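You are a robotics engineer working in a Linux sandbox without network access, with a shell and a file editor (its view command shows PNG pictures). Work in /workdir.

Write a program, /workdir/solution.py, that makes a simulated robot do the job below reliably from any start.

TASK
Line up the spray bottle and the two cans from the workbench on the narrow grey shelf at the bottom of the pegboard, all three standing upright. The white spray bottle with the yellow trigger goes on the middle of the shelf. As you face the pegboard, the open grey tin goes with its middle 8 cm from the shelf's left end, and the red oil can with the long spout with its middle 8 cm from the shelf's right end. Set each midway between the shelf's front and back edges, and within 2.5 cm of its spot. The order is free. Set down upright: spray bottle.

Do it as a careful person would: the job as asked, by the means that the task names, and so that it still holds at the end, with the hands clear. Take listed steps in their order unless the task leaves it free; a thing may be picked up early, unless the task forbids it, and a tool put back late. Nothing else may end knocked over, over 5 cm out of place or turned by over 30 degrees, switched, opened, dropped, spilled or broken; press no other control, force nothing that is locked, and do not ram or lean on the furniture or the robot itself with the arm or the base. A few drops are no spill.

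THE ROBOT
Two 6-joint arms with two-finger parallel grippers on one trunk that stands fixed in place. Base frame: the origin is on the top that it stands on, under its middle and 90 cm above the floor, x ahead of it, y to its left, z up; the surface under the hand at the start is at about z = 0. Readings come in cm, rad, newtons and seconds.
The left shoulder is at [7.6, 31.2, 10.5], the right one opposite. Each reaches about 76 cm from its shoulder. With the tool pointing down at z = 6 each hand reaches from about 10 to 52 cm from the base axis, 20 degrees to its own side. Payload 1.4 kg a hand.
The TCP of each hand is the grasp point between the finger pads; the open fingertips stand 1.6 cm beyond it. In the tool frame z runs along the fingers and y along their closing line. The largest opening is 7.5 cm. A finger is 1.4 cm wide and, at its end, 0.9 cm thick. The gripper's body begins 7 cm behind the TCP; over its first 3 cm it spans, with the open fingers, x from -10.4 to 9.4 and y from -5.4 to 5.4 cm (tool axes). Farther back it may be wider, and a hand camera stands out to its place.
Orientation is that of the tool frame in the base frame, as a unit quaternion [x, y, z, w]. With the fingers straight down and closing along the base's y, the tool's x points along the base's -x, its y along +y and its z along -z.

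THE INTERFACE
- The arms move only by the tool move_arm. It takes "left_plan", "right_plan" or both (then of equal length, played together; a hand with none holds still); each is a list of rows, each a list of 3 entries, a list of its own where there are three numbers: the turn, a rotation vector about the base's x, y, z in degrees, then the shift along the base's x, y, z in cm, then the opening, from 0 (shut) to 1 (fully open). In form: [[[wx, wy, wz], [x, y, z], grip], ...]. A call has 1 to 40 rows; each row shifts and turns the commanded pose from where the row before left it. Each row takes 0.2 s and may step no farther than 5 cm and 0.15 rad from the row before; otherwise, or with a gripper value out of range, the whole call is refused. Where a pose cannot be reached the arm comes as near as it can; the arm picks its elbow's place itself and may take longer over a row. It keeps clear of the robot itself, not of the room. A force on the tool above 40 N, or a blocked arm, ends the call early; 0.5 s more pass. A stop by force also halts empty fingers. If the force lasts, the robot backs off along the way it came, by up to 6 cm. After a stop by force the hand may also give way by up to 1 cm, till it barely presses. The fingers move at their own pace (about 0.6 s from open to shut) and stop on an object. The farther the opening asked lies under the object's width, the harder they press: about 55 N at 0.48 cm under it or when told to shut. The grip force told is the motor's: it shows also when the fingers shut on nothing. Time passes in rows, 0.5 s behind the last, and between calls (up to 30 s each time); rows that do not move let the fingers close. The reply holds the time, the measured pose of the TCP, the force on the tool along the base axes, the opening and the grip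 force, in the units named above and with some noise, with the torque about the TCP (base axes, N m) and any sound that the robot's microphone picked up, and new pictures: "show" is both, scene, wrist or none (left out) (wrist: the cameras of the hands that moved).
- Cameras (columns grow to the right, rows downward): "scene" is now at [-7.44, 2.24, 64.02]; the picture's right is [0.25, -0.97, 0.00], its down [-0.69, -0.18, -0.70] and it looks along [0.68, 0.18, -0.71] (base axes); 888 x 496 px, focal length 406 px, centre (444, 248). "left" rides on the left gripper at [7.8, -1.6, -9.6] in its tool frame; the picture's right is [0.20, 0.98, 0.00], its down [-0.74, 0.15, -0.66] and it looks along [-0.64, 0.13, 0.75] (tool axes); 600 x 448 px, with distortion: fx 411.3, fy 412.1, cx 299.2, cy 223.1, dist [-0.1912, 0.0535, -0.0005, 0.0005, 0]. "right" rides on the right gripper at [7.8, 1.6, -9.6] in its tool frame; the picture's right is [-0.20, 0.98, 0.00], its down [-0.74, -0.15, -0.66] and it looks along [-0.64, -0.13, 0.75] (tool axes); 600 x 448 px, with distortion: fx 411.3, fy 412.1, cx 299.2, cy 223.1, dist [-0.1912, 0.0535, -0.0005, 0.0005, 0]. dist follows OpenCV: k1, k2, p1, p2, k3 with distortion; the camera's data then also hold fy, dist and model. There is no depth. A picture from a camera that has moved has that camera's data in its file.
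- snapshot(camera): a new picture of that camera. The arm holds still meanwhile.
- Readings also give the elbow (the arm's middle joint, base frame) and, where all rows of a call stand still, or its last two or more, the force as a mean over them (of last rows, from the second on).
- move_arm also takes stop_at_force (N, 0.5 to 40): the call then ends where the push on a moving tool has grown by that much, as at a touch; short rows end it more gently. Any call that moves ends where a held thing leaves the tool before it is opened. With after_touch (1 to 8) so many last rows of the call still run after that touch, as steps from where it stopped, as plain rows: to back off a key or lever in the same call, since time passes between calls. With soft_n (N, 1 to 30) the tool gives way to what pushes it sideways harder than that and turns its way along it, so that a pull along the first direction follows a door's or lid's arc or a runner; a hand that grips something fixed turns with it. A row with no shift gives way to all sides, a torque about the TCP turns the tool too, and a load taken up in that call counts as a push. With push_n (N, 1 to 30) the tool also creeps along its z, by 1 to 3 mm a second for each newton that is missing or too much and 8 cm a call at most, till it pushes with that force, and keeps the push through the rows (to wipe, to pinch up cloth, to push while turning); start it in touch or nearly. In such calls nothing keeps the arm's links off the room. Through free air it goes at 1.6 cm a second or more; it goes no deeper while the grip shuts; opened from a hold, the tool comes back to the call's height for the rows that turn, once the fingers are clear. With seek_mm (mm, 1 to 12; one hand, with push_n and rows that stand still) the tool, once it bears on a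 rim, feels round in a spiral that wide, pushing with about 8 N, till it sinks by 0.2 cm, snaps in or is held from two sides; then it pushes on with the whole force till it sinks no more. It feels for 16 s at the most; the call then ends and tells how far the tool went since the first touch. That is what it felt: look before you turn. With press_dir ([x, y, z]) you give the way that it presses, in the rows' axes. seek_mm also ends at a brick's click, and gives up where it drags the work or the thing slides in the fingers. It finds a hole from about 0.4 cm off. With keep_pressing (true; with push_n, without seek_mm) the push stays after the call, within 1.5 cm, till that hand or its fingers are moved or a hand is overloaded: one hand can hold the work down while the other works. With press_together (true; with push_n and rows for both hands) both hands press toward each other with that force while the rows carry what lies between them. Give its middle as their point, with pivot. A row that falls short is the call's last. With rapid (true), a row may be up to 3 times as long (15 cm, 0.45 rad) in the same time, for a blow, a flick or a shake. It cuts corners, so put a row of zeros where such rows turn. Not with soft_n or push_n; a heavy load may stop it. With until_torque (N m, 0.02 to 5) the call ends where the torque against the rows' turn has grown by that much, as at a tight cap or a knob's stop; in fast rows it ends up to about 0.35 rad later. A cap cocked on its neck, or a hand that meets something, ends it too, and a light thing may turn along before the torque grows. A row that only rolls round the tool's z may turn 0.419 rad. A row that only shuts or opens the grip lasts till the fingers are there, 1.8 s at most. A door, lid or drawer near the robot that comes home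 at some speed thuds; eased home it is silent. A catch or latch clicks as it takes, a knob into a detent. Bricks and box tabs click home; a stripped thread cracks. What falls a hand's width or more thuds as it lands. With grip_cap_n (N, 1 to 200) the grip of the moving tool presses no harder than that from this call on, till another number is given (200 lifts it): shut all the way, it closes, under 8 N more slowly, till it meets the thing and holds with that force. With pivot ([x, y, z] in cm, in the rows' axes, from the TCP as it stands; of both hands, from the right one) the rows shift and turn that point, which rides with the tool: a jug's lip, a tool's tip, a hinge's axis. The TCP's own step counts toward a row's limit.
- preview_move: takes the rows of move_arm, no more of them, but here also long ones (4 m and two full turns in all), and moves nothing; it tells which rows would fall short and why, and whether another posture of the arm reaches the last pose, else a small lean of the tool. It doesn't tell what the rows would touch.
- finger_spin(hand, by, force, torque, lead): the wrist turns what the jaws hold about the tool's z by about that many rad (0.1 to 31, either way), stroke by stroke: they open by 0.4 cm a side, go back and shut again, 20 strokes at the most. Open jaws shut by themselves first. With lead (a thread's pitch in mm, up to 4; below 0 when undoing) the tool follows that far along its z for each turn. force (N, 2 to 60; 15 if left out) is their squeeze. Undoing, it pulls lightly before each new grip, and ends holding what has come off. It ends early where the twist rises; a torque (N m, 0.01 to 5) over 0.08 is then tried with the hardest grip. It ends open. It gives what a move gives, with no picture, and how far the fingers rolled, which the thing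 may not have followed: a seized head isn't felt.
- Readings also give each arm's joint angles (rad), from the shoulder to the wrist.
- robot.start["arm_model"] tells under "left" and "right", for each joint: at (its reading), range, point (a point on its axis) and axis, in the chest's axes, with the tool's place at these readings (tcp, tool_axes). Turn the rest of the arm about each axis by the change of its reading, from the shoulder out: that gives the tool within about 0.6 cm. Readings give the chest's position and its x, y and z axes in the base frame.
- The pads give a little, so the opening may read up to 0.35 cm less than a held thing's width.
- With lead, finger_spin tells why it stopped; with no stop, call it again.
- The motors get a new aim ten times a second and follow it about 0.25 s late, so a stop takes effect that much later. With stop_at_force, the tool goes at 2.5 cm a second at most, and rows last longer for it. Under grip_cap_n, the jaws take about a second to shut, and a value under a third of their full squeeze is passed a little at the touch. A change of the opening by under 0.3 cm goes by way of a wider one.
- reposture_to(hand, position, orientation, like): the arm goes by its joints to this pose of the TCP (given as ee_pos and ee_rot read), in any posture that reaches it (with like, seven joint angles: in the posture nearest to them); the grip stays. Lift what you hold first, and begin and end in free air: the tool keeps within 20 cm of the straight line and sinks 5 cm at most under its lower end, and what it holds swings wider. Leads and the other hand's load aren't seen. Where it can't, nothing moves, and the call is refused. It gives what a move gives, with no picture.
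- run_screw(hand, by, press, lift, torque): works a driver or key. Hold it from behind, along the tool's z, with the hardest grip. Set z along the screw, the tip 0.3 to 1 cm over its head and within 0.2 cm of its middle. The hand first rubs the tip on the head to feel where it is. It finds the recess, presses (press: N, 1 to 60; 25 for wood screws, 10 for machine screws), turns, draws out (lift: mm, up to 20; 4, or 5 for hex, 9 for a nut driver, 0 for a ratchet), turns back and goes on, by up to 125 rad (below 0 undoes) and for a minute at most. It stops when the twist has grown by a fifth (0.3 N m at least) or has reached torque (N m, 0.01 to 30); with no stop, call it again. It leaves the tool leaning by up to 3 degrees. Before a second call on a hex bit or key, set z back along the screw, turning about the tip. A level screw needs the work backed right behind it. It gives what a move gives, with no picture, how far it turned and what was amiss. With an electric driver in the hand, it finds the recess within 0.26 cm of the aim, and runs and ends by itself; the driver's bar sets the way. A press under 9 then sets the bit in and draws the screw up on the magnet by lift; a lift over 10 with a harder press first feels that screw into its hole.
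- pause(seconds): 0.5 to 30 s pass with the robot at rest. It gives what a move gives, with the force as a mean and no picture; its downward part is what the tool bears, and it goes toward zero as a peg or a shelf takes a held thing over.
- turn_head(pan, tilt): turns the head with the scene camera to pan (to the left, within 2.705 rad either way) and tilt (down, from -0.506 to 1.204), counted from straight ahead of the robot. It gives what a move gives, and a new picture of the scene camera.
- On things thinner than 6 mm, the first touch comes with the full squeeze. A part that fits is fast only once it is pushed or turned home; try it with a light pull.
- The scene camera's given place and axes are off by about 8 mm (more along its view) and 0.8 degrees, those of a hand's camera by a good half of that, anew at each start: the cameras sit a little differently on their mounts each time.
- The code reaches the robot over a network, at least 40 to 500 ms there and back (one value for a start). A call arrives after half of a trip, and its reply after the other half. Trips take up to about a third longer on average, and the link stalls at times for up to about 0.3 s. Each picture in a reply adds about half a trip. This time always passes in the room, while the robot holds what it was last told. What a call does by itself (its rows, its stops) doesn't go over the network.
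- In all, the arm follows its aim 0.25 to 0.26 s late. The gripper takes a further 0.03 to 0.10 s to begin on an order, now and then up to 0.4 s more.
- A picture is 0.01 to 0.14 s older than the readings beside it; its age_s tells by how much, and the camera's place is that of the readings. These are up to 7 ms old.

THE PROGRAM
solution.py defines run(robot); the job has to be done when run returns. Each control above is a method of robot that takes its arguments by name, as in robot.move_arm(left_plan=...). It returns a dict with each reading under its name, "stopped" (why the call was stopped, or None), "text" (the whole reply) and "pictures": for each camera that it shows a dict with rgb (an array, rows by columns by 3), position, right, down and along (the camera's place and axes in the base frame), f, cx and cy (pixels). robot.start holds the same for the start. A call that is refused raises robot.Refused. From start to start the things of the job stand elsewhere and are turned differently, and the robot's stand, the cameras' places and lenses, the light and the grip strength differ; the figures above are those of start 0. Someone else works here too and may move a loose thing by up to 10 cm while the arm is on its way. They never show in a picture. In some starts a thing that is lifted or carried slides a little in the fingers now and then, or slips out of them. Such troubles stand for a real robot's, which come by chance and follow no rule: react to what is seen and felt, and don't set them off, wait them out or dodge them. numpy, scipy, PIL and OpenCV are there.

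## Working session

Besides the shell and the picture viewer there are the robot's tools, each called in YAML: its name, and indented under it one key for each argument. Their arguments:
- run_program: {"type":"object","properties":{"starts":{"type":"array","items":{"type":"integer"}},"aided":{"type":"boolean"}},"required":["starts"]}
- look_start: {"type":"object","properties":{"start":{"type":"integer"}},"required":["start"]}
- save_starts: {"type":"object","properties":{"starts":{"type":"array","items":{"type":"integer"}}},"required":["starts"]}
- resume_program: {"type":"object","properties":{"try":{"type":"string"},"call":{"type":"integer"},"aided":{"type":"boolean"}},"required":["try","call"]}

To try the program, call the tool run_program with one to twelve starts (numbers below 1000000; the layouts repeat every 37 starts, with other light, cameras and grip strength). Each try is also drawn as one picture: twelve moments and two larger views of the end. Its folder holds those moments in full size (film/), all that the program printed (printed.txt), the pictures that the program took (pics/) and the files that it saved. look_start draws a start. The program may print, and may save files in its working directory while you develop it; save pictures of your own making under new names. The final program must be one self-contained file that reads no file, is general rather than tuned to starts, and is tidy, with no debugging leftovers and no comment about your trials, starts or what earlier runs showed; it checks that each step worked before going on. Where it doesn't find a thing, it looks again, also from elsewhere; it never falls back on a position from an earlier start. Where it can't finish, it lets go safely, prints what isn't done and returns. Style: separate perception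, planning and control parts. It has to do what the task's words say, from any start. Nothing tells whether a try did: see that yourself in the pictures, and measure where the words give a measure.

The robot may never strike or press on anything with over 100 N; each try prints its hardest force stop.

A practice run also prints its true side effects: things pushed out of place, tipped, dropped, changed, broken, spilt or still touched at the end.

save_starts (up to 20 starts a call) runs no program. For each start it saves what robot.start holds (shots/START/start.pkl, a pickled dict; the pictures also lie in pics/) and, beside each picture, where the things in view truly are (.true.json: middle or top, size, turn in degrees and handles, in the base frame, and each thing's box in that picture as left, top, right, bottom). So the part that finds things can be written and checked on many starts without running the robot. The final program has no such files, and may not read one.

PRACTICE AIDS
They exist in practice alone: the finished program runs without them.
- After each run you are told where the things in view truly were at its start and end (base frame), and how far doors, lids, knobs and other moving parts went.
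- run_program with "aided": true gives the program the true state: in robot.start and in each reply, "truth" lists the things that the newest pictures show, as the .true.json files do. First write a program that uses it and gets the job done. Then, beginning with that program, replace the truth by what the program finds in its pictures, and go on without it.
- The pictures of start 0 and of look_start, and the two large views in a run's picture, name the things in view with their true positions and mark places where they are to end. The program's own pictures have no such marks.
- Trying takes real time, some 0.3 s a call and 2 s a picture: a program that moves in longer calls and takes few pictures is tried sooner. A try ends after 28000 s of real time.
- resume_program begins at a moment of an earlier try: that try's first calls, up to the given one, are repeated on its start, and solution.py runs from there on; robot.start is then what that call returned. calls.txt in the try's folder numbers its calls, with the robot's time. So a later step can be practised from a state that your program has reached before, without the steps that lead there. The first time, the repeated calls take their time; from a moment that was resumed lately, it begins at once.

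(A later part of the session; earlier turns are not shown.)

```bash
cd /workdir && ls -la . parts dev runs && wc -l parts/*.py && cat parts/10_base.py
```

```text
.:
total 108
drwxr-xr-x  9 agent agent  4096 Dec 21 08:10 .
drwxr-xr-x 22 root  root   4096 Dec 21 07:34 ..
drwxr-xr-x  2 agent agent  4096 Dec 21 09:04 dev
-rw-r--r--  1 agent agent   779 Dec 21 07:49 mont.py
drwxr-xr-x  2 agent agent  4096 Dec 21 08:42 parts
drwxr-xr-x  2 agent agent  4096 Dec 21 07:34 pics
drwxr-xr-x 13 agent agent  4096 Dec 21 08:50 runs
drwxr-xr-x 39 agent agent  4096 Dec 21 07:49 shots
-rw-r--r--  1 agent agent 62968 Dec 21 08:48 solution.py
drwxr-xr-x  3 agent agent  4096 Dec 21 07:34 start0
-rw-r--r--  1 agent agent   598 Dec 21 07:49 tab.py
drwxr-xr-x  2 agent agent  4096 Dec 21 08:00 v

dev:
total 160
drwxr-xr-x 2 agent agent 4096 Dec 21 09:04 .
drwxr-xr-x 9 agent agent 4096 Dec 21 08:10 ..
-rw-r--r-- 1 agent agent 1966 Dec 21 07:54 cam.py
-rw-r--r-- 1 agent agent  362 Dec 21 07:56 chk.py
-rw-r--r-- 1 agent agent 1258 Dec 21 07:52 e1.py
-rw-r--r-- 1 agent agent 1624 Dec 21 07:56 e2.py
-rw-r--r-- 1 agent agent 1322 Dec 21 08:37 f1.py
-rw-r--r-- 1 agent agent 3072 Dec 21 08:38 f2.py
-rw-r--r-- 1 agent agent  828 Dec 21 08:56 h1.py
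-rw-r--r-- 1 agent agent  696 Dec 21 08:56 h2.py
-rw-r--r-- 1 agent agent 1394 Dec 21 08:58 h3.py
-rw-r--r-- 1 agent agent  544 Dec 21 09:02 h4.py
-rw-r--r-- 1 agent agent 4632 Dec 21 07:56 kin.py
-rw-r--r-- 1 agent agent 3040 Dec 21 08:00 lat.py
-rw-r--r-- 1 agent agent  779 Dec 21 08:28 mont_.py
-rw-r--r-- 1 agent agent 1870 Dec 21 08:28 p1.py
-rw-r--r-- 1 agent agent  995 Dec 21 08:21 p2.py
-rw-r--r-- 1 agent agent  708 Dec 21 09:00 p3.py
-rw-r--r-- 1 agent agent  552 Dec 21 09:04 p4.py
-rw-r--r-- 1 agent agent 1207 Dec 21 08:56 rp.py
-rw-r--r-- 1 agent agent 1248 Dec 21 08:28 s1.py
-rw-r--r-- 1 agent agent 1612 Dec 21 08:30 s2.py
-rw-r--r-- 1 agent agent  967 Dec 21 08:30 s3.py
-rw-r--r-- 1 agent agent  800 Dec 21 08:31 s4.py
-rw-r--r-- 1 agent agent 1511 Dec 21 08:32 s5.py
-rw-r--r-- 1 agent agent 2214 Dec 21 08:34 s6.py
-rw-r--r-- 1 agent agent  378 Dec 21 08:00 t1.py
-rw-r--r-- 1 agent agent  969 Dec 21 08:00 t2.py
-rw-r--r-- 1 agent agent 1189 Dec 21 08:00 t3.py
-rw-r--r-- 1 agent agent 1585 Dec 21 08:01 t4.py
-rw-r--r-- 1 agent agent  651 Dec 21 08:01 t5.py
-rw-r--r-- 1 agent agent 1085 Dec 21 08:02 t6.py
-rw-r--r-- 1 agent agent  530 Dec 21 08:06 t7.py
-rw-r--r-- 1 agent agent 1266 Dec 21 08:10 t8.py
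-rw-r--r-- 1 agent agent  689 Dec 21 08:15 t9.py
-rw-r--r-- 1 agent agent  450 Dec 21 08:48 v1.py
-rw-r--r-- 1 agent agent 1161 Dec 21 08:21 w.py
-rw-r--r-- 1 agent agent 4851 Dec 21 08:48 x1.py

parts:
total 76
drwxr-xr-x 2 agent agent  4096 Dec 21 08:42 .
drwxr-xr-x 9 agent agent  4096 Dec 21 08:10 ..
-rw-r--r-- 1 agent agent 17781 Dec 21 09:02 10_base.py
-rw-r--r-- 1 agent agent  8148 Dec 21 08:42 20_see.py
-rw-r--r-- 1 agent agent 12018 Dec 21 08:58 22_fit.py
-rw-r--r-- 1 agent agent  8020 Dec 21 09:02 24_world.py
-rw-r--r-- 1 agent agent 14099 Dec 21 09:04 30_plan.py
-rw-r--r-- 1 agent agent  3589 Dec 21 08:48 40_hand.py

runs:
total 52
drwxr-xr-x 13 agent agent 4096 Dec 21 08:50 .
drwxr-xr-x  9 agent agent 4096 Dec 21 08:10 ..
drwxr-xr-x  4 agent agent 4096 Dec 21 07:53 003_start0
drwxr-xr-x  4 agent agent 4096 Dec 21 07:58 004_start3
drwxr-xr-x  4 agent agent 4096 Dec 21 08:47 005_start0
drwxr-xr-x  4 agent agent 4096 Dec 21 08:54 006_start1
drwxr-xr-x  4 agent agent 4096 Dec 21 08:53 006_start2
drwxr-xr-x  4 agent agent 4096 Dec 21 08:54 006_start4
drwxr-xr-x  4 agent agent 4096 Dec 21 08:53 006_start5
drwxr-xr-x  4 agent agent 4096 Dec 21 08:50 006_start6
drwxr-xr-x  4 agent agent 4096 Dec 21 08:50 006_start7
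drwxr-xr-x  4 agent agent 4096 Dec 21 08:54 006_start8
drwxr-xr-x  4 agent agent 4096 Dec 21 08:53 006_start9
  387 parts/10_base.py
  166 parts/20_see.py
  235 parts/22_fit.py
  158 parts/24_world.py
  292 parts/30_plan.py
   79 parts/40_hand.py
 1317 total
"""Line up the tin, the spray bottle and the oil can on the pegboard's shelf.

The file has four parts: models (shapes and kinematics), perception, planning
and control.  Lengths are in cm and angles in rad.  Poses are 4 x 4 matrices in
the base frame.  The pegboard's grid of holes is the common reference of the
head camera and the hand camera.
"""
import copy
import itertools
from collections import namedtuple

import cv2
import numpy as np
from scipy.ndimage import distance_transform_edt
from scipy.optimize import least_squares
from scipy.sparse import csr_matrix
from scipy.sparse.csgraph import dijkstra
from scipy.spatial import cKDTree
from scipy.spatial.transform import Rotation

deg = np.radians
UP = np.array([0.0, 0.0, 1.0])


# =============================================================================
# Models
# =============================================================================

def shift(offset):
    offset = np.asarray(offset, float)
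    pose = np.tile(np.eye(4), offset.shape[:-1] + (1, 1))
    pose[..., :3, 3] = offset
    return pose


def turn(axis, angle):
    """Rotation about the x (0), y (1) or z (2) axis."""
    angle = np.asarray(angle, float)
    pose = np.tile(np.eye(4), angle.shape + (1, 1))
    a, b = (axis + 1) % 3, (axis + 2) % 3
    pose[..., a, a] = pose[..., b, b] = np.cos(angle)
    pose[..., b, a] = np.sin(angle)
    pose[..., a, b] = -pose[..., b, a]
    return pose


def rigid(rotation, position):
    pose = shift(position)
    pose[:3, :3] = rotation.as_matrix()
    return pose


def inverse(pose):
    back = shift(np.zeros(pose.shape[:-2] + (3,)))
    back[..., :3, :3] = np.swapaxes(pose[..., :3, :3], -1, -2)
    return back @ shift(-pose[..., :3, 3])


def apply(pose, points):
    return points @ np.swapaxes(pose[..., :3, :3], -1, -2) + pose[..., None, :3, 3]


def nudge(pose, step):
    """The pose shifted by step[:3] and turned about its origin by step[3:]."""
    moved = pose.copy()
    moved[:3, :3] = Rotation.from_rotvec(step[3:]).as_matrix() @ pose[:3, :3]
    moved[:3, 3] += step[:3]
    return moved


def difference(pose, reference):
    """The step that nudges the reference onto the pose."""
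    spin = Rotation.from_matrix(pose[:3, :3] @ reference[:3, :3].T)
    return np.r_[pose[:3, 3] - reference[:3, 3], spin.as_rotvec()]


def distance(pose, other):
    return np.linalg.norm(pose[..., :3, 3] - other[..., :3, 3], axis=-1)


def heading(pose):
    return np.arctan2(pose[..., 1, 0], pose[..., 0, 0])


def lean(pose):
    return np.arccos(np.clip(pose[..., 2, 2], -1, 1))


def wrap(angle):
    return (angle + np.pi) % (2 * np.pi) - np.pi


def unit(vectors):
    return vectors / np.maximum(np.linalg.norm(vectors, axis=-1, keepdims=True), 1e-9)


def tool_pose(coords):
    """Pose from x, y, z, heading, bank and pitch below the horizon."""
    coords = np.asarray(coords, float)
    return (shift(coords[..., :3]) @ turn(2, coords[..., 3]) @ turn(0, coords[..., 4])
            @ turn(1, coords[..., 5] + np.pi / 2))


def tool_coords(pose):
    level = (pose @ turn(1, -np.pi / 2))[..., :3, :3]
    return np.concatenate([pose[..., :3, 3], np.stack([
        np.arctan2(-level[..., 0, 1], level[..., 1, 1]),
        np.arcsin(np.clip(level[..., 2, 1], -1, 1)),
        np.arctan2(-level[..., 2, 0], level[..., 2, 2])], -1)], -1)


# ---- The arm -----------------------------------------------------------------

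FULL_OPENING = 7.5
JOINT_STIFFNESS = 7000.0    # N cm per rad

# Spheres (x, y, z, radius) that cover the links, each in its link's frame.
UPPER_ARM = np.array([[0, 0, z, 4.0] for z in (5, 10, 15, 20)]
                     + [[0, y, 26.4, 4.6] for y in (-2, 2)])
FOREARM = np.array([[-6.5, y, 4, 4.0] for y in (-2, 2)]
                   + [[-6, 0, z, 4.0] for z in (8.5, 12.5, 16.5, 20.5, 24.5)])
WRIST = np.array([[0, 0, 3.5, 4.0], [-4.5, 0, 7.2, 3.6], [-7.3, 0, 7.2, 3.6]])
PALM = np.array([[-4.4, 0, z, 3.3] for z in (-10.5, -13.5, -16.6)]
                + [[x, y, -7.9, 1.7] for x in (-7.7, -5.3, -2.9, -0.6)
                   for y in (-3.5, -1.2, 1.2, 3.5)])
HAND_CAMERA = np.array([[8.0, 1.7, -10.6, 1.8]]
                       + [[x, 0.2 * x, 0.2 * x - 12.3, 0.9] for x in (0.8, 2.5, 4.2, 5.9)])
# A finger's spheres (x, z, radius) lie against the plane of its pad.
FINGER = np.array([
    [0.4, 1.15, 0.5], [0.3, 0.3, 0.6], [-0.7, 0.2, 0.6], [0.2, -0.8, 0.7], [-1.0, -0.9, 0.7],
    [-2.2, -0.8, 0.7], [0.0, -2.2, 0.9], [-1.7, -2.3, 0.9], [-3.5, -2.0, 0.9], [-0.2, -3.7, 1.15],
    [-2.6, -3.8, 1.15], [-5.2, -3.4, 1.15], [-0.3, -5.3, 1.3], [-2.6, -5.3, 1.3],
    [-4.9, -5.3, 1.3], [-7.1, -4.9, 1.3], [-9.1, -5.4, 1.3]])
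# Cross-sections of a finger: z, its back and front x, and its thickness.
FINGER_SECTIONS = [(1.55, -0.5, 0.58, 0.27), (0.1, -1.76, 0.75, 0.4), (-1.3, -2.73, 0.83, 0.57),
                   (-5.0, -4.72, 0.96, 1.94), (-6.5, -6.2, 1.17, 1.94)]
FOOT_RADIUS = 5.5
HEAD_POST, POST_RADIUS = np.array([[0, 0, 0], [-6.5, 0, 65.0]]), 5.5


def finger_spheres(opening):
    x, z, radius = FINGER.T
    return np.vstack([np.c_[x, side * (opening / 2 + radius), z, radius] for side in (-1, 1)])


class Arm:
    """Kinematics of one arm.  Its joint angles are zero with the arm straight up."""

    JOINTS = [0, 1, 3, 4, 5, 6]
    STRAIGHT = np.array([0, 0, 0, 0, np.pi / 2, 0])

    def __init__(self, start, side):
        self.side = side
        model = start["arm_model"][side]
        at, axes, points, ranges = (np.array(model[key], float)[self.JOINTS]
                                    for key in ("at", "axis", "point", "range"))
        mirror = np.sign(axes[0, 2])
        self.signs = np.array([mirror, 1, 1, 1, mirror, mirror])
        self.limits = np.sort(self.signs * (ranges.T - self.STRAIGHT), axis=0)
        pose, places = shift(start["chest position"]), []
        for angle, axis, point in zip(self.STRAIGHT - at, unit(axes), points):
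            places.append(apply(pose, point)[0])
            pose = pose @ rigid(Rotation.from_rotvec(angle * axis), point) @ shift(-point)
        foot, shoulder, elbow, wrist, cross, roll = places
        self.foot = foot * [1, 1, 0]
        cross = np.r_[roll[:2], cross[2]]
        chain = [self.foot, shoulder, elbow, wrist, cross, apply(pose, np.array(model["tcp"]))[0]]
        self.links = np.diff(chain, axis=0) * [1, 0, 1]
        self.palm = np.vstack([PALM, HAND_CAMERA * [1, mirror, 1, 1]])
        # The true arm differs from the read one by a shift of its foot and by joint offsets.
        self.error = np.zeros(9)

    def read_joints(self, reading):
        angles = np.array(reading[self.side + "_joint angles"])[self.JOINTS]
        return self.signs * (angles - self.STRAIGHT)

    def read_pose(self, reading):
        return rigid(Rotation.from_quat(reading[self.side + "_ee_rot"]),
                     reading[self.side + "_ee_pos"])

    def frames(self, joints):
        """Frames of upper arm, forearm, wrist and tool."""
        q = np.moveaxis(joints, -1, 0)
        upper = shift(self.foot) @ turn(2, q[0]) @ shift(self.links[0]) @ turn(1, q[1])
        fore = upper @ shift(self.links[1]) @ turn(1, q[2])
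        wrist = fore @ shift(self.links[2]) @ turn(1, q[3])
        tool = wrist @ shift(self.links[3]) @ turn(0, q[4]) @ turn(2, q[5]) @ shift(self.links[4])
        return upper, fore, wrist, tool

    def solve(self, pose):
        """Joint angles for tool poses, and whether the arm is long enough."""
        cross = (pose @ shift(-self.links[4]))[..., :3, 3] - self.foot
        swing = np.arctan2(cross[..., 1], cross[..., 0])
        local = turn(2, -swing) @ pose
        dip = np.arctan2(local[..., 0, 2], local[..., 2, 2]) % (2 * np.pi)
        out = (np.hypot(cross[..., 0], cross[..., 1]) - self.links[0, 0]
               - self.links[3, 2] * np.sin(dip))
        high = cross[..., 2] - self.links[0, 2] - self.links[3, 2] * np.cos(dip)
        upper, fore = np.linalg.norm(self.links[1:3], axis=1)
        cosine = (out ** 2 + high ** 2 - upper ** 2 - fore ** 2) / (2 * upper * fore)
        bend = np.arccos(np.clip(cosine, -1, 1))
        shoulder = (np.arctan2(out, high)
                    - np.arctan2(fore * np.sin(bend), upper + fore * np.cos(bend)))
        elbow = bend - np.arctan2(self.links[2, 0], self.links[2, 2])
        joints = np.stack([swing, shoulder, elbow, dip - shoulder - elbow,
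                           -np.arcsin(np.clip(local[..., 1, 2], -1, 1)),
                           np.arctan2(local[..., 1, 0], local[..., 1, 1])], -1)
        return joints, np.abs(cosine) < np.cos(0.25)

    def true_frames(self, joints, error=None):
        error = self.error if error is None else error
        return [shift(error[:3]) @ frame for frame in self.frames(joints + error[3:])]

    def true_pose(self, read_pose, error=None):
        return self.true_frames(self.solve(read_pose)[0], error)[-1]

    def joints_for(self, pose):
        """Joint readings that put the tool truly at the poses, and their slack to the limits."""
        joints, reached = self.solve(shift(-self.error[:3]) @ pose)
        joints = joints - self.error[3:]
        slack = np.minimum(joints - self.limits[0], self.limits[1] - joints).min(-1)
        return joints, np.where(reached, slack, -1.0)

    def sag(self, joints, weight):
        """How far the soft shoulder and elbow give under a weight in the hand."""
        upper, fore, _, tool = self.frames(joints)
        give = np.zeros(joints.shape)
        for k, link in ((1, upper), (2, fore)):
            give[..., k] = weight * np.cross(tool[..., :3, 3] - link[..., :3, 3], link[..., :3, 1])[..., 2]
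        return give / JOINT_STIFFNESS

    def hand_spheres(self, opening):
        return np.vstack([self.palm, finger_spheres(opening)])

    def spheres(self, joints, opening):
        """Centres and radii of the spheres that cover the arm; the hand's come last."""
        parts = UPPER_ARM, FOREARM, WRIST, self.hand_spheres(opening)
        centres = [apply(frame, part[:, :3]) for frame, part in zip(self.true_frames(joints), parts)]
        return np.concatenate(centres, -2), np.concatenate([part[:, 3] for part in parts])

    def pieces(self, reading):
        """The spheres that cover the arm at a reading, in groups with a convex outline."""
        centres, radii = self.spheres(self.read_joints(reading), reading[self.side + "_grip_width"])
        ends = np.cumsum([len(UPPER_ARM), len(FOREARM), len(WRIST), 3, len(PALM) - 3,
                          len(HAND_CAMERA), len(FINGER)])
        return list(zip(np.split(centres, ends), np.split(radii, ends)))


# ---- The pegboard and what is fixed around it ----------------------------------
# Board frame: on the bench under the middle of the board's face, x into the board.

HOLE_PITCH = 2.54
HOLE_COLUMNS, HOLE_ROWS = 32, 24
FIRST_HOLE = np.array([-15.5 * HOLE_PITCH, 16.28])
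SHELF_LENGTH, SHELF_DEPTH, SHELF_TOP, LIP_TOP = 48.0, 9.8, 25.8, 27.2
BENCH_LEFT_END = 13.0

# Boxes as (x from, x to, y from, y to, z from, z to).
SHELF = np.array([[-SHELF_DEPTH, 0, -SHELF_LENGTH / 2, SHELF_LENGTH / 2, 25.0, SHELF_TOP],
                  [-SHELF_DEPTH, 0.2 - SHELF_DEPTH, -SHELF_LENGTH / 2, SHELF_LENGTH / 2, 25.0, LIP_TOP]])
SUPPORTS = np.vstack([SHELF, [[0, 100, -40, 40, 15, 77],                # board
                              [1, 100, -200, 200, 0, 200]]])            # wall
FITTINGS = np.array([[-8.5, 0, 11.1, 11.7, 44.5, 47.1],                 # lower hooks
                     [-8.5, 0, -11.7, -11.1, 44.5, 47.1],
                     [-8.5, 0, 29.5, 34.0, 44.0, 47.1],
                     [-8.5, 0, -34.0, -29.5, 44.0, 47.1],
                     [-10.5, 0, -34.0, 34.0, 64.0, 68.0],               # upper hooks
                     [-2.6, -1.2, -18.1, -14.9, 48.4, 66.0],            # spanner
                     [-6.0, 0, 26.0, 38.0, 55.0, 68.0],                 # roll of tape
                     [-22.0, 1, -200, -44.0, 50.0, 60.0],               # wall shelf
                     [-19.5, -1.5, -78.5, -55.5, 0, 2.2]])              # bench scale


def box_distance(points, boxes, limit):
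    """Distance of each point from the nearest box, up to a limit; negative inside."""
    points = np.ascontiguousarray(np.moveaxis(points, -1, 0), np.float32)
    flat = points.reshape(3, -1)
    near = ((boxes[:, 0::2] < flat.max(1) + limit) & (boxes[:, 1::2] > flat.min(1) - limit)).all(1)
    nearest = np.full(points.shape[1:], limit, np.float32)
    for box in boxes[near].astype(np.float32):
        x, y, z = (np.maximum(box[2 * k] - points[k], points[k] - box[2 * k + 1]) for k in range(3))
        outside = np.sqrt(np.maximum(x, 0) ** 2 + np.maximum(y, 0) ** 2 + np.maximum(z, 0) ** 2)
        nearest = np.minimum(nearest, outside + np.minimum(np.maximum(np.maximum(x, y), z), 0))
    return nearest


# ---- The things ----------------------------------------------------------------
# A thing's frame lies in the middle of its foot.  It is made of convex parts, and
# a part is a stack of closed rings of points.

Part = namedtuple("Part", "colour rings")


def lathe(colour, profile, count=32):
    """Part from rows of z and radius, or of z and the half axes of an oval."""
    angles = np.linspace(0, 2 * np.pi, count, endpoint=False)
    return Part(colour, np.array([np.c_[row[1] * np.cos(angles), row[-1] * np.sin(angles),
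                                        np.full(count, row[0])] for row in profile]))


def slab(colour, outline, width):
    """Part from an outline in x and z, and a width in y."""
    x, z = np.array(outline, float).T
    return Part(colour, np.array([np.c_[x, np.full(len(x), y), z] for y in (-width / 2, width / 2)]))


def tube(colour, path):
    """Parts along rows of x, z and radius."""
    path = np.array(path, float)
    along = unit(np.gradient(path[:, :2], axis=0))
    angles = np.linspace(0, 2 * np.pi, 8, endpoint=False)
    rings = np.array([np.c_[x + r * dz * np.cos(angles), r * np.sin(angles), z - r * dx * np.cos(angles)]
                      for (x, z, r), (dx, dz) in zip(path, along)])
    return [Part(colour, rings[k:k + 2]) for k in range(len(path) - 1)]


def finger_parts(opening):
    fingers = np.array([[[(x, side * (opening / 2 + y), z)
                          for x, y in ((back, 0), (front, 0), (front, thickness), (back, thickness))]
                         for z, back, front, thickness in FINGER_SECTIONS] for side in (-1, 1)])
    return [Part("dark", rings[k:k + 2]) for rings in fingers for k in range(len(rings) - 1)]


def box_corners(box):
    return np.array(list(itertools.product(box[0:2], box[2:4], box[4:6])), float)


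def thin_out(points, spacing):
    return points[np.unique(np.round(points / spacing), axis=0, return_index=True)[1]]


def skin(rings, open_top):
    """Points that cover a part's surface closely."""
    def subdivide(rows):
        counts = np.ceil(np.linalg.norm(np.diff(rows, axis=0), axis=-1).max(-1) / 0.2).astype(int)
        return np.concatenate([np.linspace(a, b, n + 1) for a, b, n in zip(rows, rows[1:], counts)])

    middles = np.broadcast_to(rings.mean(1, keepdims=True), rings.shape)
    sheet = subdivide(np.concatenate([middles[:1], rings] + ([] if open_top else [middles[-1:]])))
    sheet = np.swapaxes(sheet, 0, 1)
    return subdivide(np.concatenate([sheet, sheet[:1]])).reshape(-1, 3)


class Thing:
    CELL, REACH = 0.4, 9.0

    def __init__(self, name, spot, weight, parts, open_top=False):
        self.name, self.spot, self.weight, self.parts = name, spot, weight, parts
        self.points = thin_out(np.vstack([skin(part.rings, open_top) for part in parts
                                          if len(part.rings) > 1]), 0.25)
        self.outline = thin_out(self.points, 1.8)
        self.height = self.points[:, 2].max()
        self.corner = self.points.min(0) - self.REACH
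        free = np.ones(self.cells(self.points.max(0) + self.REACH) + 1, bool)
        free[tuple(self.cells(self.points).T)] = False
        self.field = distance_transform_edt(free, self.CELL).astype(np.float32)

    def cells(self, points):
        return np.rint((points - self.corner) / self.CELL).astype(int)

    def gap(self, points):
        """Distance of points, given in the thing's frame, from its surface."""
        cells = np.moveaxis(self.cells(points), -1, 0)
        return self.field.flat[np.ravel_multi_index(cells, self.field.shape, mode="clip")]


END_SPOT = SHELF_LENGTH / 2 - 8.0
TIN_RADIUS = 4.3
TIN = Thing("grey tin", END_SPOT, 1.0, [lathe("grey", [(0, TIN_RADIUS), (6.0, TIN_RADIUS)], 48),
                                   lathe("hollow", [(6.0, TIN_RADIUS)], 48)], open_top=True)
BOTTLE = Thing("spray bottle", 0.0, 5.3, [
    lathe("white", [(0, 3.7, 2.3), (0.5, 4.0, 2.6), (7.6, 4.0, 2.6), (8.8, 3.65, 2.45),
                    (11.0, 2.4, 1.9), (13.2, 1.33, 1.3)]),
    lathe("white", [(13.2, 1.28), (16.0, 1.25)]),
    lathe("yellow", [(16.0, 1.58), (18.1, 1.58)]),
    lathe("yellow", [(18.1, 0.9), (19.4, 0.9)]),
    slab("white", [(-4.5, 20.0), (-1.0, 19.4), (3.7, 19.4), (3.2, 21.4), (2.4, 22.3), (-4.5, 22.5)], 2.4),
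    slab("white", [(1.5, 19.4), (3.3, 18.1), (4.0, 18.4), (3.7, 19.4)], 2.4),
    slab("yellow", [(-5.9, 20.5), (-4.6, 20.5), (-4.6, 22.1), (-5.9, 22.1)], 1.6),
    slab("yellow", [(-4.2, 19.9), (-4.8, 17.6), (-4.0, 17.6), (-3.3, 19.8)], 1.2),
    slab("yellow", [(-4.8, 17.6), (-4.5, 15.4), (-3.9, 15.4), (-4.0, 17.6)], 1.2)])
OIL_CAN = Thing("oil can", -END_SPOT, 0.9, [
    lathe("red", [(0, 3.8), (0.3, 3.9), (2.0, 3.65), (4.0, 3.05), (5.2, 2.15), (5.9, 1.15)]),
    lathe("steel", [(5.9, 1.15), (6.9, 1.15)], 16),
    *tube("steel", [(0, 6.9, 0.28), (0, 11.0, 0.26), (0.15, 13.5, 0.23), (0.8, 15.7, 0.2),
                    (2.0, 17.5, 0.18), (3.9, 18.8, 0.13)])])
THINGS = (TIN, BOTTLE, OIL_CAN)
```

```bash
cd /workdir && cat parts/20_see.py parts/22_fit.py
```

```text
# =============================================================================
# Perception
# =============================================================================

DIRECTIONS = unit(np.array([d for d in itertools.product((-1, 0, 1), repeat=3) if any(d)], float))


def camera_pose(picture):
    axes = np.array([picture["right"], picture["down"], picture["along"]], float).T
    return rigid(Rotation.from_matrix(axes), picture["position"])


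def sample(image, pixels):
    """Interpolated values of an image at an array of pixels."""
    flat = pixels.reshape(-1, 2).astype(np.float32)
    padded = np.resize(flat, (-(-len(flat) // 1024), 1024, 2))
    values = cv2.remap(image, padded, None, cv2.INTER_LINEAR, borderMode=cv2.BORDER_REPLICATE)
    return values.reshape((-1,) + image.shape[2:])[:len(flat)].reshape(pixels.shape[:-1] + image.shape[2:])


class View:
    """A picture with the pose of its camera and a mask of what the robot leaves free."""

    def __init__(self, picture, pose):
        self.pose = pose
        self.rgb = np.asarray(picture["rgb"], np.float32)
        self.focal = np.array([picture["f"], picture.get("fy", picture["f"])], float)
        self.centre = np.array([picture["cx"], picture["cy"]], float)
        self.distortion = np.array(picture.get("dist", [0] * 5), float)
        self.free = np.zeros(self.rgb.shape[:2], np.float32)
        self.free[2:-2, 2:-2] = 1
        self.shade = np.log(cv2.GaussianBlur(self.rgb.mean(2), (0, 0), 0.7) + 8)

    def project(self, points, pose=None):
        local = apply(inverse(self.pose if pose is None else pose), points)
        depth = np.maximum(local[..., 2], 0.2 * np.hypot(local[..., 0], local[..., 1]) + 1e-6)
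        x, y = local[..., 0] / depth, local[..., 1] / depth
        if self.distortion.any():
            k1, k2, p1, p2, k3 = self.distortion
            r2 = x * x + y * y
            gain = 1 + r2 * (k1 + r2 * (k2 + r2 * k3)) + 2 * p1 * y + 2 * p2 * x
            x, y = x * gain + p2 * r2, y * gain + p1 * r2
        return np.stack([x, y], -1) * self.focal + self.centre

    def rays(self, pixels):
        """Directions through the pixels, in the camera's frame."""
        flat = cv2.undistortPointsIter(((pixels - self.centre) / self.focal).reshape(-1, 1, 2), np.eye(3),
                                       self.distortion, None, None, (cv2.TERM_CRITERIA_COUNT, 20, 0))
        return np.c_[flat[:, 0], np.ones(len(flat))]

    def hide(self, centres, radii, free=None):
        """Take the hull of some spheres out of the free mask, or out of a copy of it."""
        points = (centres[:, None] + np.reshape(radii, (-1, 1, 1)) * DIRECTIONS).reshape(-1, 3)
        local = apply(inverse(self.pose), points)
        pixels = self.project(points[local[:, 2] > 0.45 * np.hypot(local[:, 0], local[:, 1])])
        if len(pixels):
            hull = cv2.convexHull(np.rint(pixels).astype(np.int32))
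            cv2.fillConvexPoly(self.free if free is None else free, hull, 0)

    def shows(self, pixels):
        return sample(self.free, pixels) > 0.99


# ---- The pegboard's holes ------------------------------------------------------

def on_board(flat):
    return np.insert(np.asarray(flat, float), 0, 0, axis=-1)


def hit_board(rays, camera):
    """Where rays of a camera, posed in the board frame, meet the board's face."""
    rays = rays @ camera[:3, :3].T
    return camera[1:3, 3] - rays[:, 1:] * camera[0, 3] / rays[:, :1]


def find_holes(view, camera, half_width):
    """Pixels and places of the dark dots on the picture, flattened onto the board's face."""
    scale = 6.0
    places = np.stack(np.meshgrid(np.arange(-half_width, half_width, 1 / scale), np.arange(10, 82, 1 / scale)), -1)
    pixels = view.project(on_board(places), camera)
    shade = sample(view.shade, pixels)
    smooth = cv2.GaussianBlur(shade, (0, 0), 1.5)
    rows, columns = np.nonzero(((smooth == cv2.erode(smooth, np.ones((7, 7)))) & view.shows(pixels))[7:-7, 7:-7])
    rows, columns = rows[:, None] + 7, columns[:, None] + 7
    angles = np.linspace(0, 2 * np.pi, 12, endpoint=False)
    around = rows + np.rint(6.5 * np.sin(angles)).astype(int), columns + np.rint(6.5 * np.cos(angles)).astype(int)
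    ring = smooth[around]
    dot = ((ring.min(1) - smooth[rows, columns][:, 0] > 0.04) & (np.ptp(ring, axis=1) < 0.2)
           & view.shows(pixels[around]).all(1))
    down, across = np.mgrid[-4:5, -4:5].reshape(2, -1)
    patch = rows[dot] + down, columns[dot] + across
    weights = np.clip(np.median(ring[dot], axis=1, keepdims=True) - shade[patch] - 0.02, 1e-6, None)
    return (weights[..., None] * places[patch]).sum(1) / weights.sum(1, keepdims=True)


def number_holes(places):
    """The largest patch of dots that lie a pitch apart: their indices, and columns and rows."""
    tree, links = cKDTree(places), [[] for _ in places]
    for step in np.eye(2, dtype=int):
        misses, others = tree.query(places + HOLE_PITCH * step)
        for k in np.flatnonzero(misses < 0.7):
            links[k].append((others[k], step))
            links[others[k]].append((k, -step))
    left, best = set(range(len(places))), {}
    while len(left) > len(best):
        queue = [left.pop()]
        patch = {queue[0]: np.zeros(2, int)}
        for k in queue:
            for other, step in links[k]:
                if other not in patch:
                    patch[other] = patch[k] + step
                    queue.append(other)
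        left -= set(patch)
        best = max(best, patch, key=len)
    return list(best), np.array(list(best.values()))


def edge_evidence(view, camera, offsets):
    """How well the board's outline fits the picture if the camera is shifted by whole holes."""
    reach = np.abs(offsets).max(0)
    columns, rows = np.mgrid[-reach[0]:HOLE_COLUMNS + reach[0], -reach[1]:HOLE_ROWS + reach[1]]
    probes = np.array([[0, 0], [0.9, 0], [-0.9, 0], [0, 0.9], [0, -0.9]])
    pixels = view.project(on_board(FIRST_HOLE + HOLE_PITCH * np.stack([columns, rows], -1)[:, :, None] + probes), camera)
    shade, seen = sample(view.shade, pixels), view.shows(pixels).all(-1)
    depth = np.sort(shade[..., 1:] - shade[..., :1], axis=-1)[..., 1]
    votes = seen * (np.clip(depth / 0.12, 0, 1) - 0.35)
    return np.array([votes[column:column + HOLE_COLUMNS, row:row + HOLE_ROWS].sum()
                     for column, row in reach - offsets])


def register(view, camera, doubt):
    """Correct a camera's pose in the board frame by the holes that it sees.

    Doubt is how far off it may be along the board, in y and z.  Gives the pose
    and its information matrix, or None if too few holes show.
    """
    places = find_holes(view, camera, 45 + 2 * doubt[0])
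    if len(places) < 10:
        return None
    used, numbers = number_holes(places)
    if len(used) < 8 or np.ptp(numbers, axis=0).min() < 1:
        return None
    rays = view.rays(view.project(on_board(places), camera))
    numbers = numbers + np.rint(np.median((places[used] - FIRST_HOLE) / HOLE_PITCH - numbers, axis=0))
    step, leeway = np.zeros(6), np.array([10, 10, 10, 0.1, 0.1, 0.1])

    def misfit(step):
        misses = hit_board(rays[used], nudge(camera, step)) - FIRST_HOLE - HOLE_PITCH * numbers
        return np.r_[misses.ravel() / 0.07, step / leeway]

    for _ in range(3):
        fit = least_squares(misfit, step, loss="soft_l1", x_scale=leeway)
        step = fit.x
        counted = (hit_board(rays, nudge(camera, step)) - FIRST_HOLE) / HOLE_PITCH
        used = np.flatnonzero(HOLE_PITCH * np.linalg.norm(counted - np.rint(counted), axis=1) < 0.3)
        numbers = np.rint(counted[used])
    if len(used) < max(8, 0.5 * len(places)):
        return None
    reach = np.ceil(3 * np.asarray(doubt) / HOLE_PITCH + np.abs(step[1:3]) / HOLE_PITCH).astype(int)
    offsets = np.mgrid[-reach[0]:reach[0] + 1, -reach[1]:reach[1] + 1].reshape(2, -1).T
    surprise = 0.5 * (((step[1:3] + HOLE_PITCH * offsets) / doubt) ** 2).sum(1)
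    best = offsets[np.argmax(edge_evidence(view, nudge(camera, step), offsets) - surprise)]
    step[1:3] += HOLE_PITCH * best
    return nudge(camera, step), fit.jac.T @ fit.jac, len(used)


# ---- Outlines ------------------------------------------------------------------

COLOURS = ("red", "yellow", "white", "grey", "hollow", "steel", "dark")
Outline = namedtuple("Outline", "points normals depths colours weights length")
Fit = namedtuple("Fit", "pose quality seen")


def ramp(values, zero, one):
    return np.clip((values - zero) / (one - zero), 0, 1)


def board_white(view, camera):
    """The colour of the board between its holes, for a camera posed in the board frame."""
    columns, rows = np.mgrid[1:HOLE_COLUMNS - 2, 5:HOLE_ROWS - 2] + 0.5
    pixels = view.project(on_board(FIRST_HOLE + HOLE_PITCH * np.stack([columns, rows], -1)), camera)
    values = sample(view.rgb, pixels)[view.shows(pixels)]
    if len(values) < 15:
        return None
    bright = values.mean(1)
    return np.median(values[(bright >= np.percentile(bright, 40)) & (values.max(1) < 254)], axis=0)


def colour_likeness(rgb, white):
    """How much each pixel looks like each of the COLOURS, from 0 to 1."""
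    red, green, blue = np.moveaxis(np.log((rgb + 8) / (white + 8)), -1, 0)
    light, warm, yellow = (red + green + blue) / 3, red - green, green - blue
    neutral = ramp(np.abs(warm + yellow - 0.03), 0.24, 0.12)
    return np.stack([ramp(warm - yellow, 0.1, 0.4), ramp(yellow - warm, 0.2, 0.5),
                     neutral * ramp(light, -0.9, -0.4),
                     neutral * ramp(light, -0.05, -0.35) * ramp(light, -1.9, -1.4),
                     neutral * ramp(light, -0.05, -0.35),
                     ramp(np.abs(warm + yellow - 0.03), 0.4, 0.2), ramp(light, -0.5, -0.9)], -1)


def outline(parts, pose, view, count=120):
    """Points of a shape, in its own frame, that lie on the borders of its colours in a view."""
    eye = apply(inverse(pose), view.pose[:3, 3])[0]
    parts = [part for part in parts if len(part.rings) > 1 or part.rings[0, 0, 2] < eye[2]]
    parts.sort(key=lambda part: -np.linalg.norm(part.rings.mean((0, 1)) - eye))
    corners = [part.rings.reshape(-1, 3) for part in parts]
    ahead = unit(sum(unit(points - eye).mean(0) for points in corners))
    right = unit(np.cross(ahead, [0.01, 0.02, 1]))
    axes = np.c_[right, np.cross(ahead, right), ahead]

    def flatten(points):
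        local = (points - eye) @ axes
        return (local[:, :2] / np.maximum(local[:, 2:], 0.2 * np.linalg.norm(local, axis=1, keepdims=True))
                ).astype(np.float32)

    # Paint the parts from back to front, as seen by a camera that faces the shape.
    rims = [points[cv2.convexHull(flatten(points), returnPoints=False)[:, 0]] for points in corners]
    hulls = [flatten(rim) for rim in rims]
    low, zoom = np.vstack(hulls).min(0), 480 / np.ptp(np.vstack(hulls), axis=0).max()
    canvas = np.full((500, 500), -1, np.int8)
    for part, hull in zip(parts, hulls):
        cv2.fillConvexPoly(canvas, np.rint(((hull - low) * zoom + 10) * 8).astype(np.int32),
                           COLOURS.index(part.colour), shift=3)
    spacing = sum(cv2.arcLength(hull, True) for hull in hulls) / (6 * count)
    rows = []
    for part, rim, hull in zip(parts, rims, hulls):
        sides, colour = np.roll(hull, -1, axis=0) - hull, COLOURS.index(part.colour)
        way = np.r_[0, np.cumsum(np.linalg.norm(sides, axis=1))]
        stops = np.arange(min(spacing, way[-1]) / 2, way[-1], spacing)
        side = np.searchsorted(way, stops) - 1
        along = (np.roll(rim, -1, axis=0) - rim)[side]
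        points = rim[side] + ((stops - way[side]) / np.diff(way)[side])[:, None] * along
        spots, outward = (flatten(points) - low) * zoom + 10, unit(sides[side][:, ::-1] * [1, -1])
        inside, outside = (canvas[tuple(np.rint(spots + step * outward).astype(int).clip(0, 499).T[::-1])]
                           for step in (-1.0, 3.0))
        depth = view.focal[0] * min(cv2.minAreaRect(hull)[1]) / 2
        rows.append(np.c_[points, along, np.tile([depth, colour], (len(points), 1))]
                    [(inside == colour) & (outside != colour)])
    rows = np.vstack(rows)

    # Keep an even sample of those in and around the picture.
    pixels = view.project(apply(pose, rows[:, :3]))
    near = np.flatnonzero((np.abs(pixels - view.centre) < view.centre + 40).all(1))
    kept = near[::max(1, len(near) // count)] if len(near) else np.arange(1)
    weights = np.where(rows[:, 7] < 2, 2.0, 1.0)
    share = weights[near].sum() / weights.sum()
    rows, pixels, weights = rows[kept], pixels[kept], weights[kept]
    along = view.project(apply(pose, rows[:, :3] + 0.01 * rows[:, 3:6])) - pixels
    return Outline(rows[:, :3], unit(along[:, ::-1] * [1, -1]), rows[:, 6], rows[:, 7].astype(int),
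                   share * weights / weights.sum(), len(near) * spacing * view.focal[0])


class Gauge:
    """Measures how well outlines lie on the edges of one view."""

    def __init__(self, view, white):
        self.view, self.white, self.free, self.levels = view, white, view.free, {}

    def without(self, hulls):
        """A gauge that is blind behind the hulls of some sets of points."""
        gauge = copy.copy(self)
        gauge.free = self.free.copy()
        for points in hulls:
            self.view.hide(points, 0.25, gauge.free)
        return gauge

    def level(self, blur):
        if blur not in self.levels:
            rgb = cv2.GaussianBlur(self.view.rgb, (0, 0), 0.5 * blur)
            likeness = colour_likeness(rgb, self.white.astype(np.float32)).astype(np.float32)
            self.levels[blur] = rgb, likeness
        return self.levels[blur]

    def edges(self, shape, pixels, blur, gap):
        """Contrast across the outline at the pixels, and how well the colour inside it suits."""
        rgb, likeness = self.level(blur)
        step = np.minimum(gap, np.maximum(shape.depths, 0.6))[:, None] * shape.normals
        inside, outside = sample(rgb, pixels - step), sample(rgb, pixels + gap * shape.normals)
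        change = inside - outside
        grey = change.mean(-1, keepdims=True)
        contrast = np.linalg.norm(grey + 2.5 * (change - grey), axis=-1) / self.white.mean()
        deeper = pixels - np.minimum(blur + 1.0, shape.depths)[:, None] * shape.normals
        spots = np.rint(deeper).astype(int).clip(0, np.array(rgb.shape[1::-1]) - 1)
        return contrast, likeness[spots[..., 1], spots[..., 0], shape.colours]

    def shows(self, pixels):
        return sample(self.free, pixels) > 0.99

    def support(self, shape, poses, blur):
        """For each pose: the outline's weighted agreement with the picture, and the weight in sight."""
        pixels = self.view.project(apply(poses, shape.points))
        contrast, suits = self.edges(shape, pixels, blur, blur)
        seen = self.shows(pixels) * shape.weights
        return (seen * suits * contrast ** 2 / (contrast ** 2 + 0.012)).sum(-1), seen.sum(-1)

    def matches(self, shape, pose, reach):
        """The best edge within reach of each outline point: its pixel and how far to trust it."""
        offsets = np.arange(-reach, reach + 0.01, 0.5)
        pixels = self.view.project(apply(pose, shape.points))
        contrast, suits = self.edges(shape, pixels + offsets[:, None, None] * shape.normals, 1.2, 0.8)
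        strength = contrast * (suits + 0.05)
        peak = np.argmax(strength * np.exp(-0.5 * (offsets[:, None] / reach) ** 2), axis=0)
        near = np.abs(offsets[:, None] - offsets[peak]) <= 1.0
        mass = near * contrast ** 3 + 1e-9
        found = pixels + ((offsets[:, None] * mass).sum(0) / mass.sum(0))[:, None] * shape.normals
        best = strength[peak, np.arange(len(peak))]
        return found, self.shows(pixels) * self.shows(found) * best ** 2 / (best ** 2 + 0.005)


def merit(support, seen):
    return support - 0.4 * seen


def vary(anchor, steps):
    """Rigid motions by steps that are given in the anchor's frame."""
    motion = shift(steps[..., :3])
    motion[..., :3, :3] = Rotation.from_rotvec(steps[..., 3:]).as_matrix()
    return anchor @ motion @ inverse(anchor)


def judge(parts, pose, gauges):
    """How well a shape at a pose agrees with the views, and how much of it they show."""
    support, seen = np.sum([gauge.support(outline(parts, pose, gauge.view), pose, 1.6)
                            for gauge in gauges], axis=0)
    return Fit(pose, support / max(seen, 1e-6), seen)


def fit_shape(parts, guess, gauges, spread, anchor=None):
    """Fit a shape whose pose is known to within a spread, given in the anchor's frame."""
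    anchor, spread = guess if anchor is None else anchor, np.asarray(spread, float)
    rng = np.random.default_rng(0)
    free = np.flatnonzero(spread)
    basis = np.diag(spread)[free]

    def posed(values):
        return vary(anchor, values @ basis) @ guess

    # First close in by trying poses, on pictures that are blurred less and less.
    mean, scatter = np.zeros(len(free)), 1.4 * np.eye(len(free))
    for count in (1200, 500, 400, 300, 300):
        trials = mean + rng.normal(size=(count, len(free))) @ scatter
        poses, scores = posed(trials), -0.004 * (trials ** 2).sum(1)
        for gauge in gauges:
            shape = outline(parts, posed(mean), gauge.view, 70)
            sway = gauge.view.project(apply(poses[:40], shape.points)).std(0).mean()
            scores += merit(*gauge.support(shape, poses, next(b for b in (8, 5, 3, 1.6) if b < max(sway / 3, 2))))
        best = trials[np.argsort(-scores)[:12]]
        mean = np.average(best, axis=0, weights=np.arange(12, 0, -1) ** 2)
        scatter = np.linalg.cholesky(np.cov(best.T).reshape(scatter.shape) + 0.06 * scatter.T @ scatter).T

    # Then pull the outline onto the nearest edges.
    for reach in (4.0, 3.0, 2.5, 2.0):
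        poses = posed(mean + 0.01 * np.vstack([np.zeros(len(free)), np.eye(len(free))]))
        slopes, misses, trusts = [], [], []
        for gauge in gauges:
            shape = outline(parts, poses[0], gauge.view, 240)
            found, trust = gauge.matches(shape, poses[0], reach)
            off = ((found - gauge.view.project(apply(poses, shape.points))) * shape.normals).sum(-1)
            slopes.append((off[0] - off[1:]).T / 0.01)
            misses.append(off[0])
            trusts.append(trust)
        slopes, misses, trusts = np.vstack(slopes), np.concatenate(misses), np.concatenate(trusts)
        step = np.zeros(len(free))
        for _ in range(5):
            weights = 0.25 * trusts / (1 + ((misses - slopes @ step) / (0.4 * reach)) ** 2)
            step = np.linalg.solve(slopes.T * weights @ slopes + np.eye(len(free)),
                                   slopes.T * weights @ misses - mean)
        mean = mean + step
    return judge(parts, posed(mean), gauges)


def best_turn(parts, pose, gauges):
    """The pose turned about its upright axis so that the most of the parts' outline lies on edges."""
    def evidence(pose):
        shapes = [outline(parts, pose, gauge.view, 60) for gauge in gauges]
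        return sum(np.sqrt(shape.length) * merit(*gauge.support(shape, pose, 1.6))
                   for gauge, shape in zip(gauges, shapes))

    return max(pose @ turn(2, deg(np.arange(0, 360, 6))), key=evidence)


def likely_places(parts, stances, places, gauge, count=3):
    """Of all stances at all places, a few distinct poses that suit a view best."""
    tiles = np.unique(np.floor(places[:, :2] / 15), axis=0, return_inverse=True)[1].ravel()
    poses, scores = [], []
    for tile in range(tiles.max() + 1):
        here = places[tiles == tile]
        for stance in stances:
            shape = outline(parts, shift(here.mean(0)) @ stance, gauge.view, 50)
            trials = shift(here) @ stance
            score = merit(*gauge.support(shape, trials, 3))
            poses.append(trials[np.argsort(-score)[:5]])
            scores.append(-np.sort(-score)[:5])
    poses = np.concatenate(poses)[np.argsort(-np.concatenate(scores))]
    chosen = []
    while len(poses) and len(chosen) < count:
        chosen.append(poses[0])
        poses = poses[distance(poses, poses[0]) > 3]
    return chosen
```

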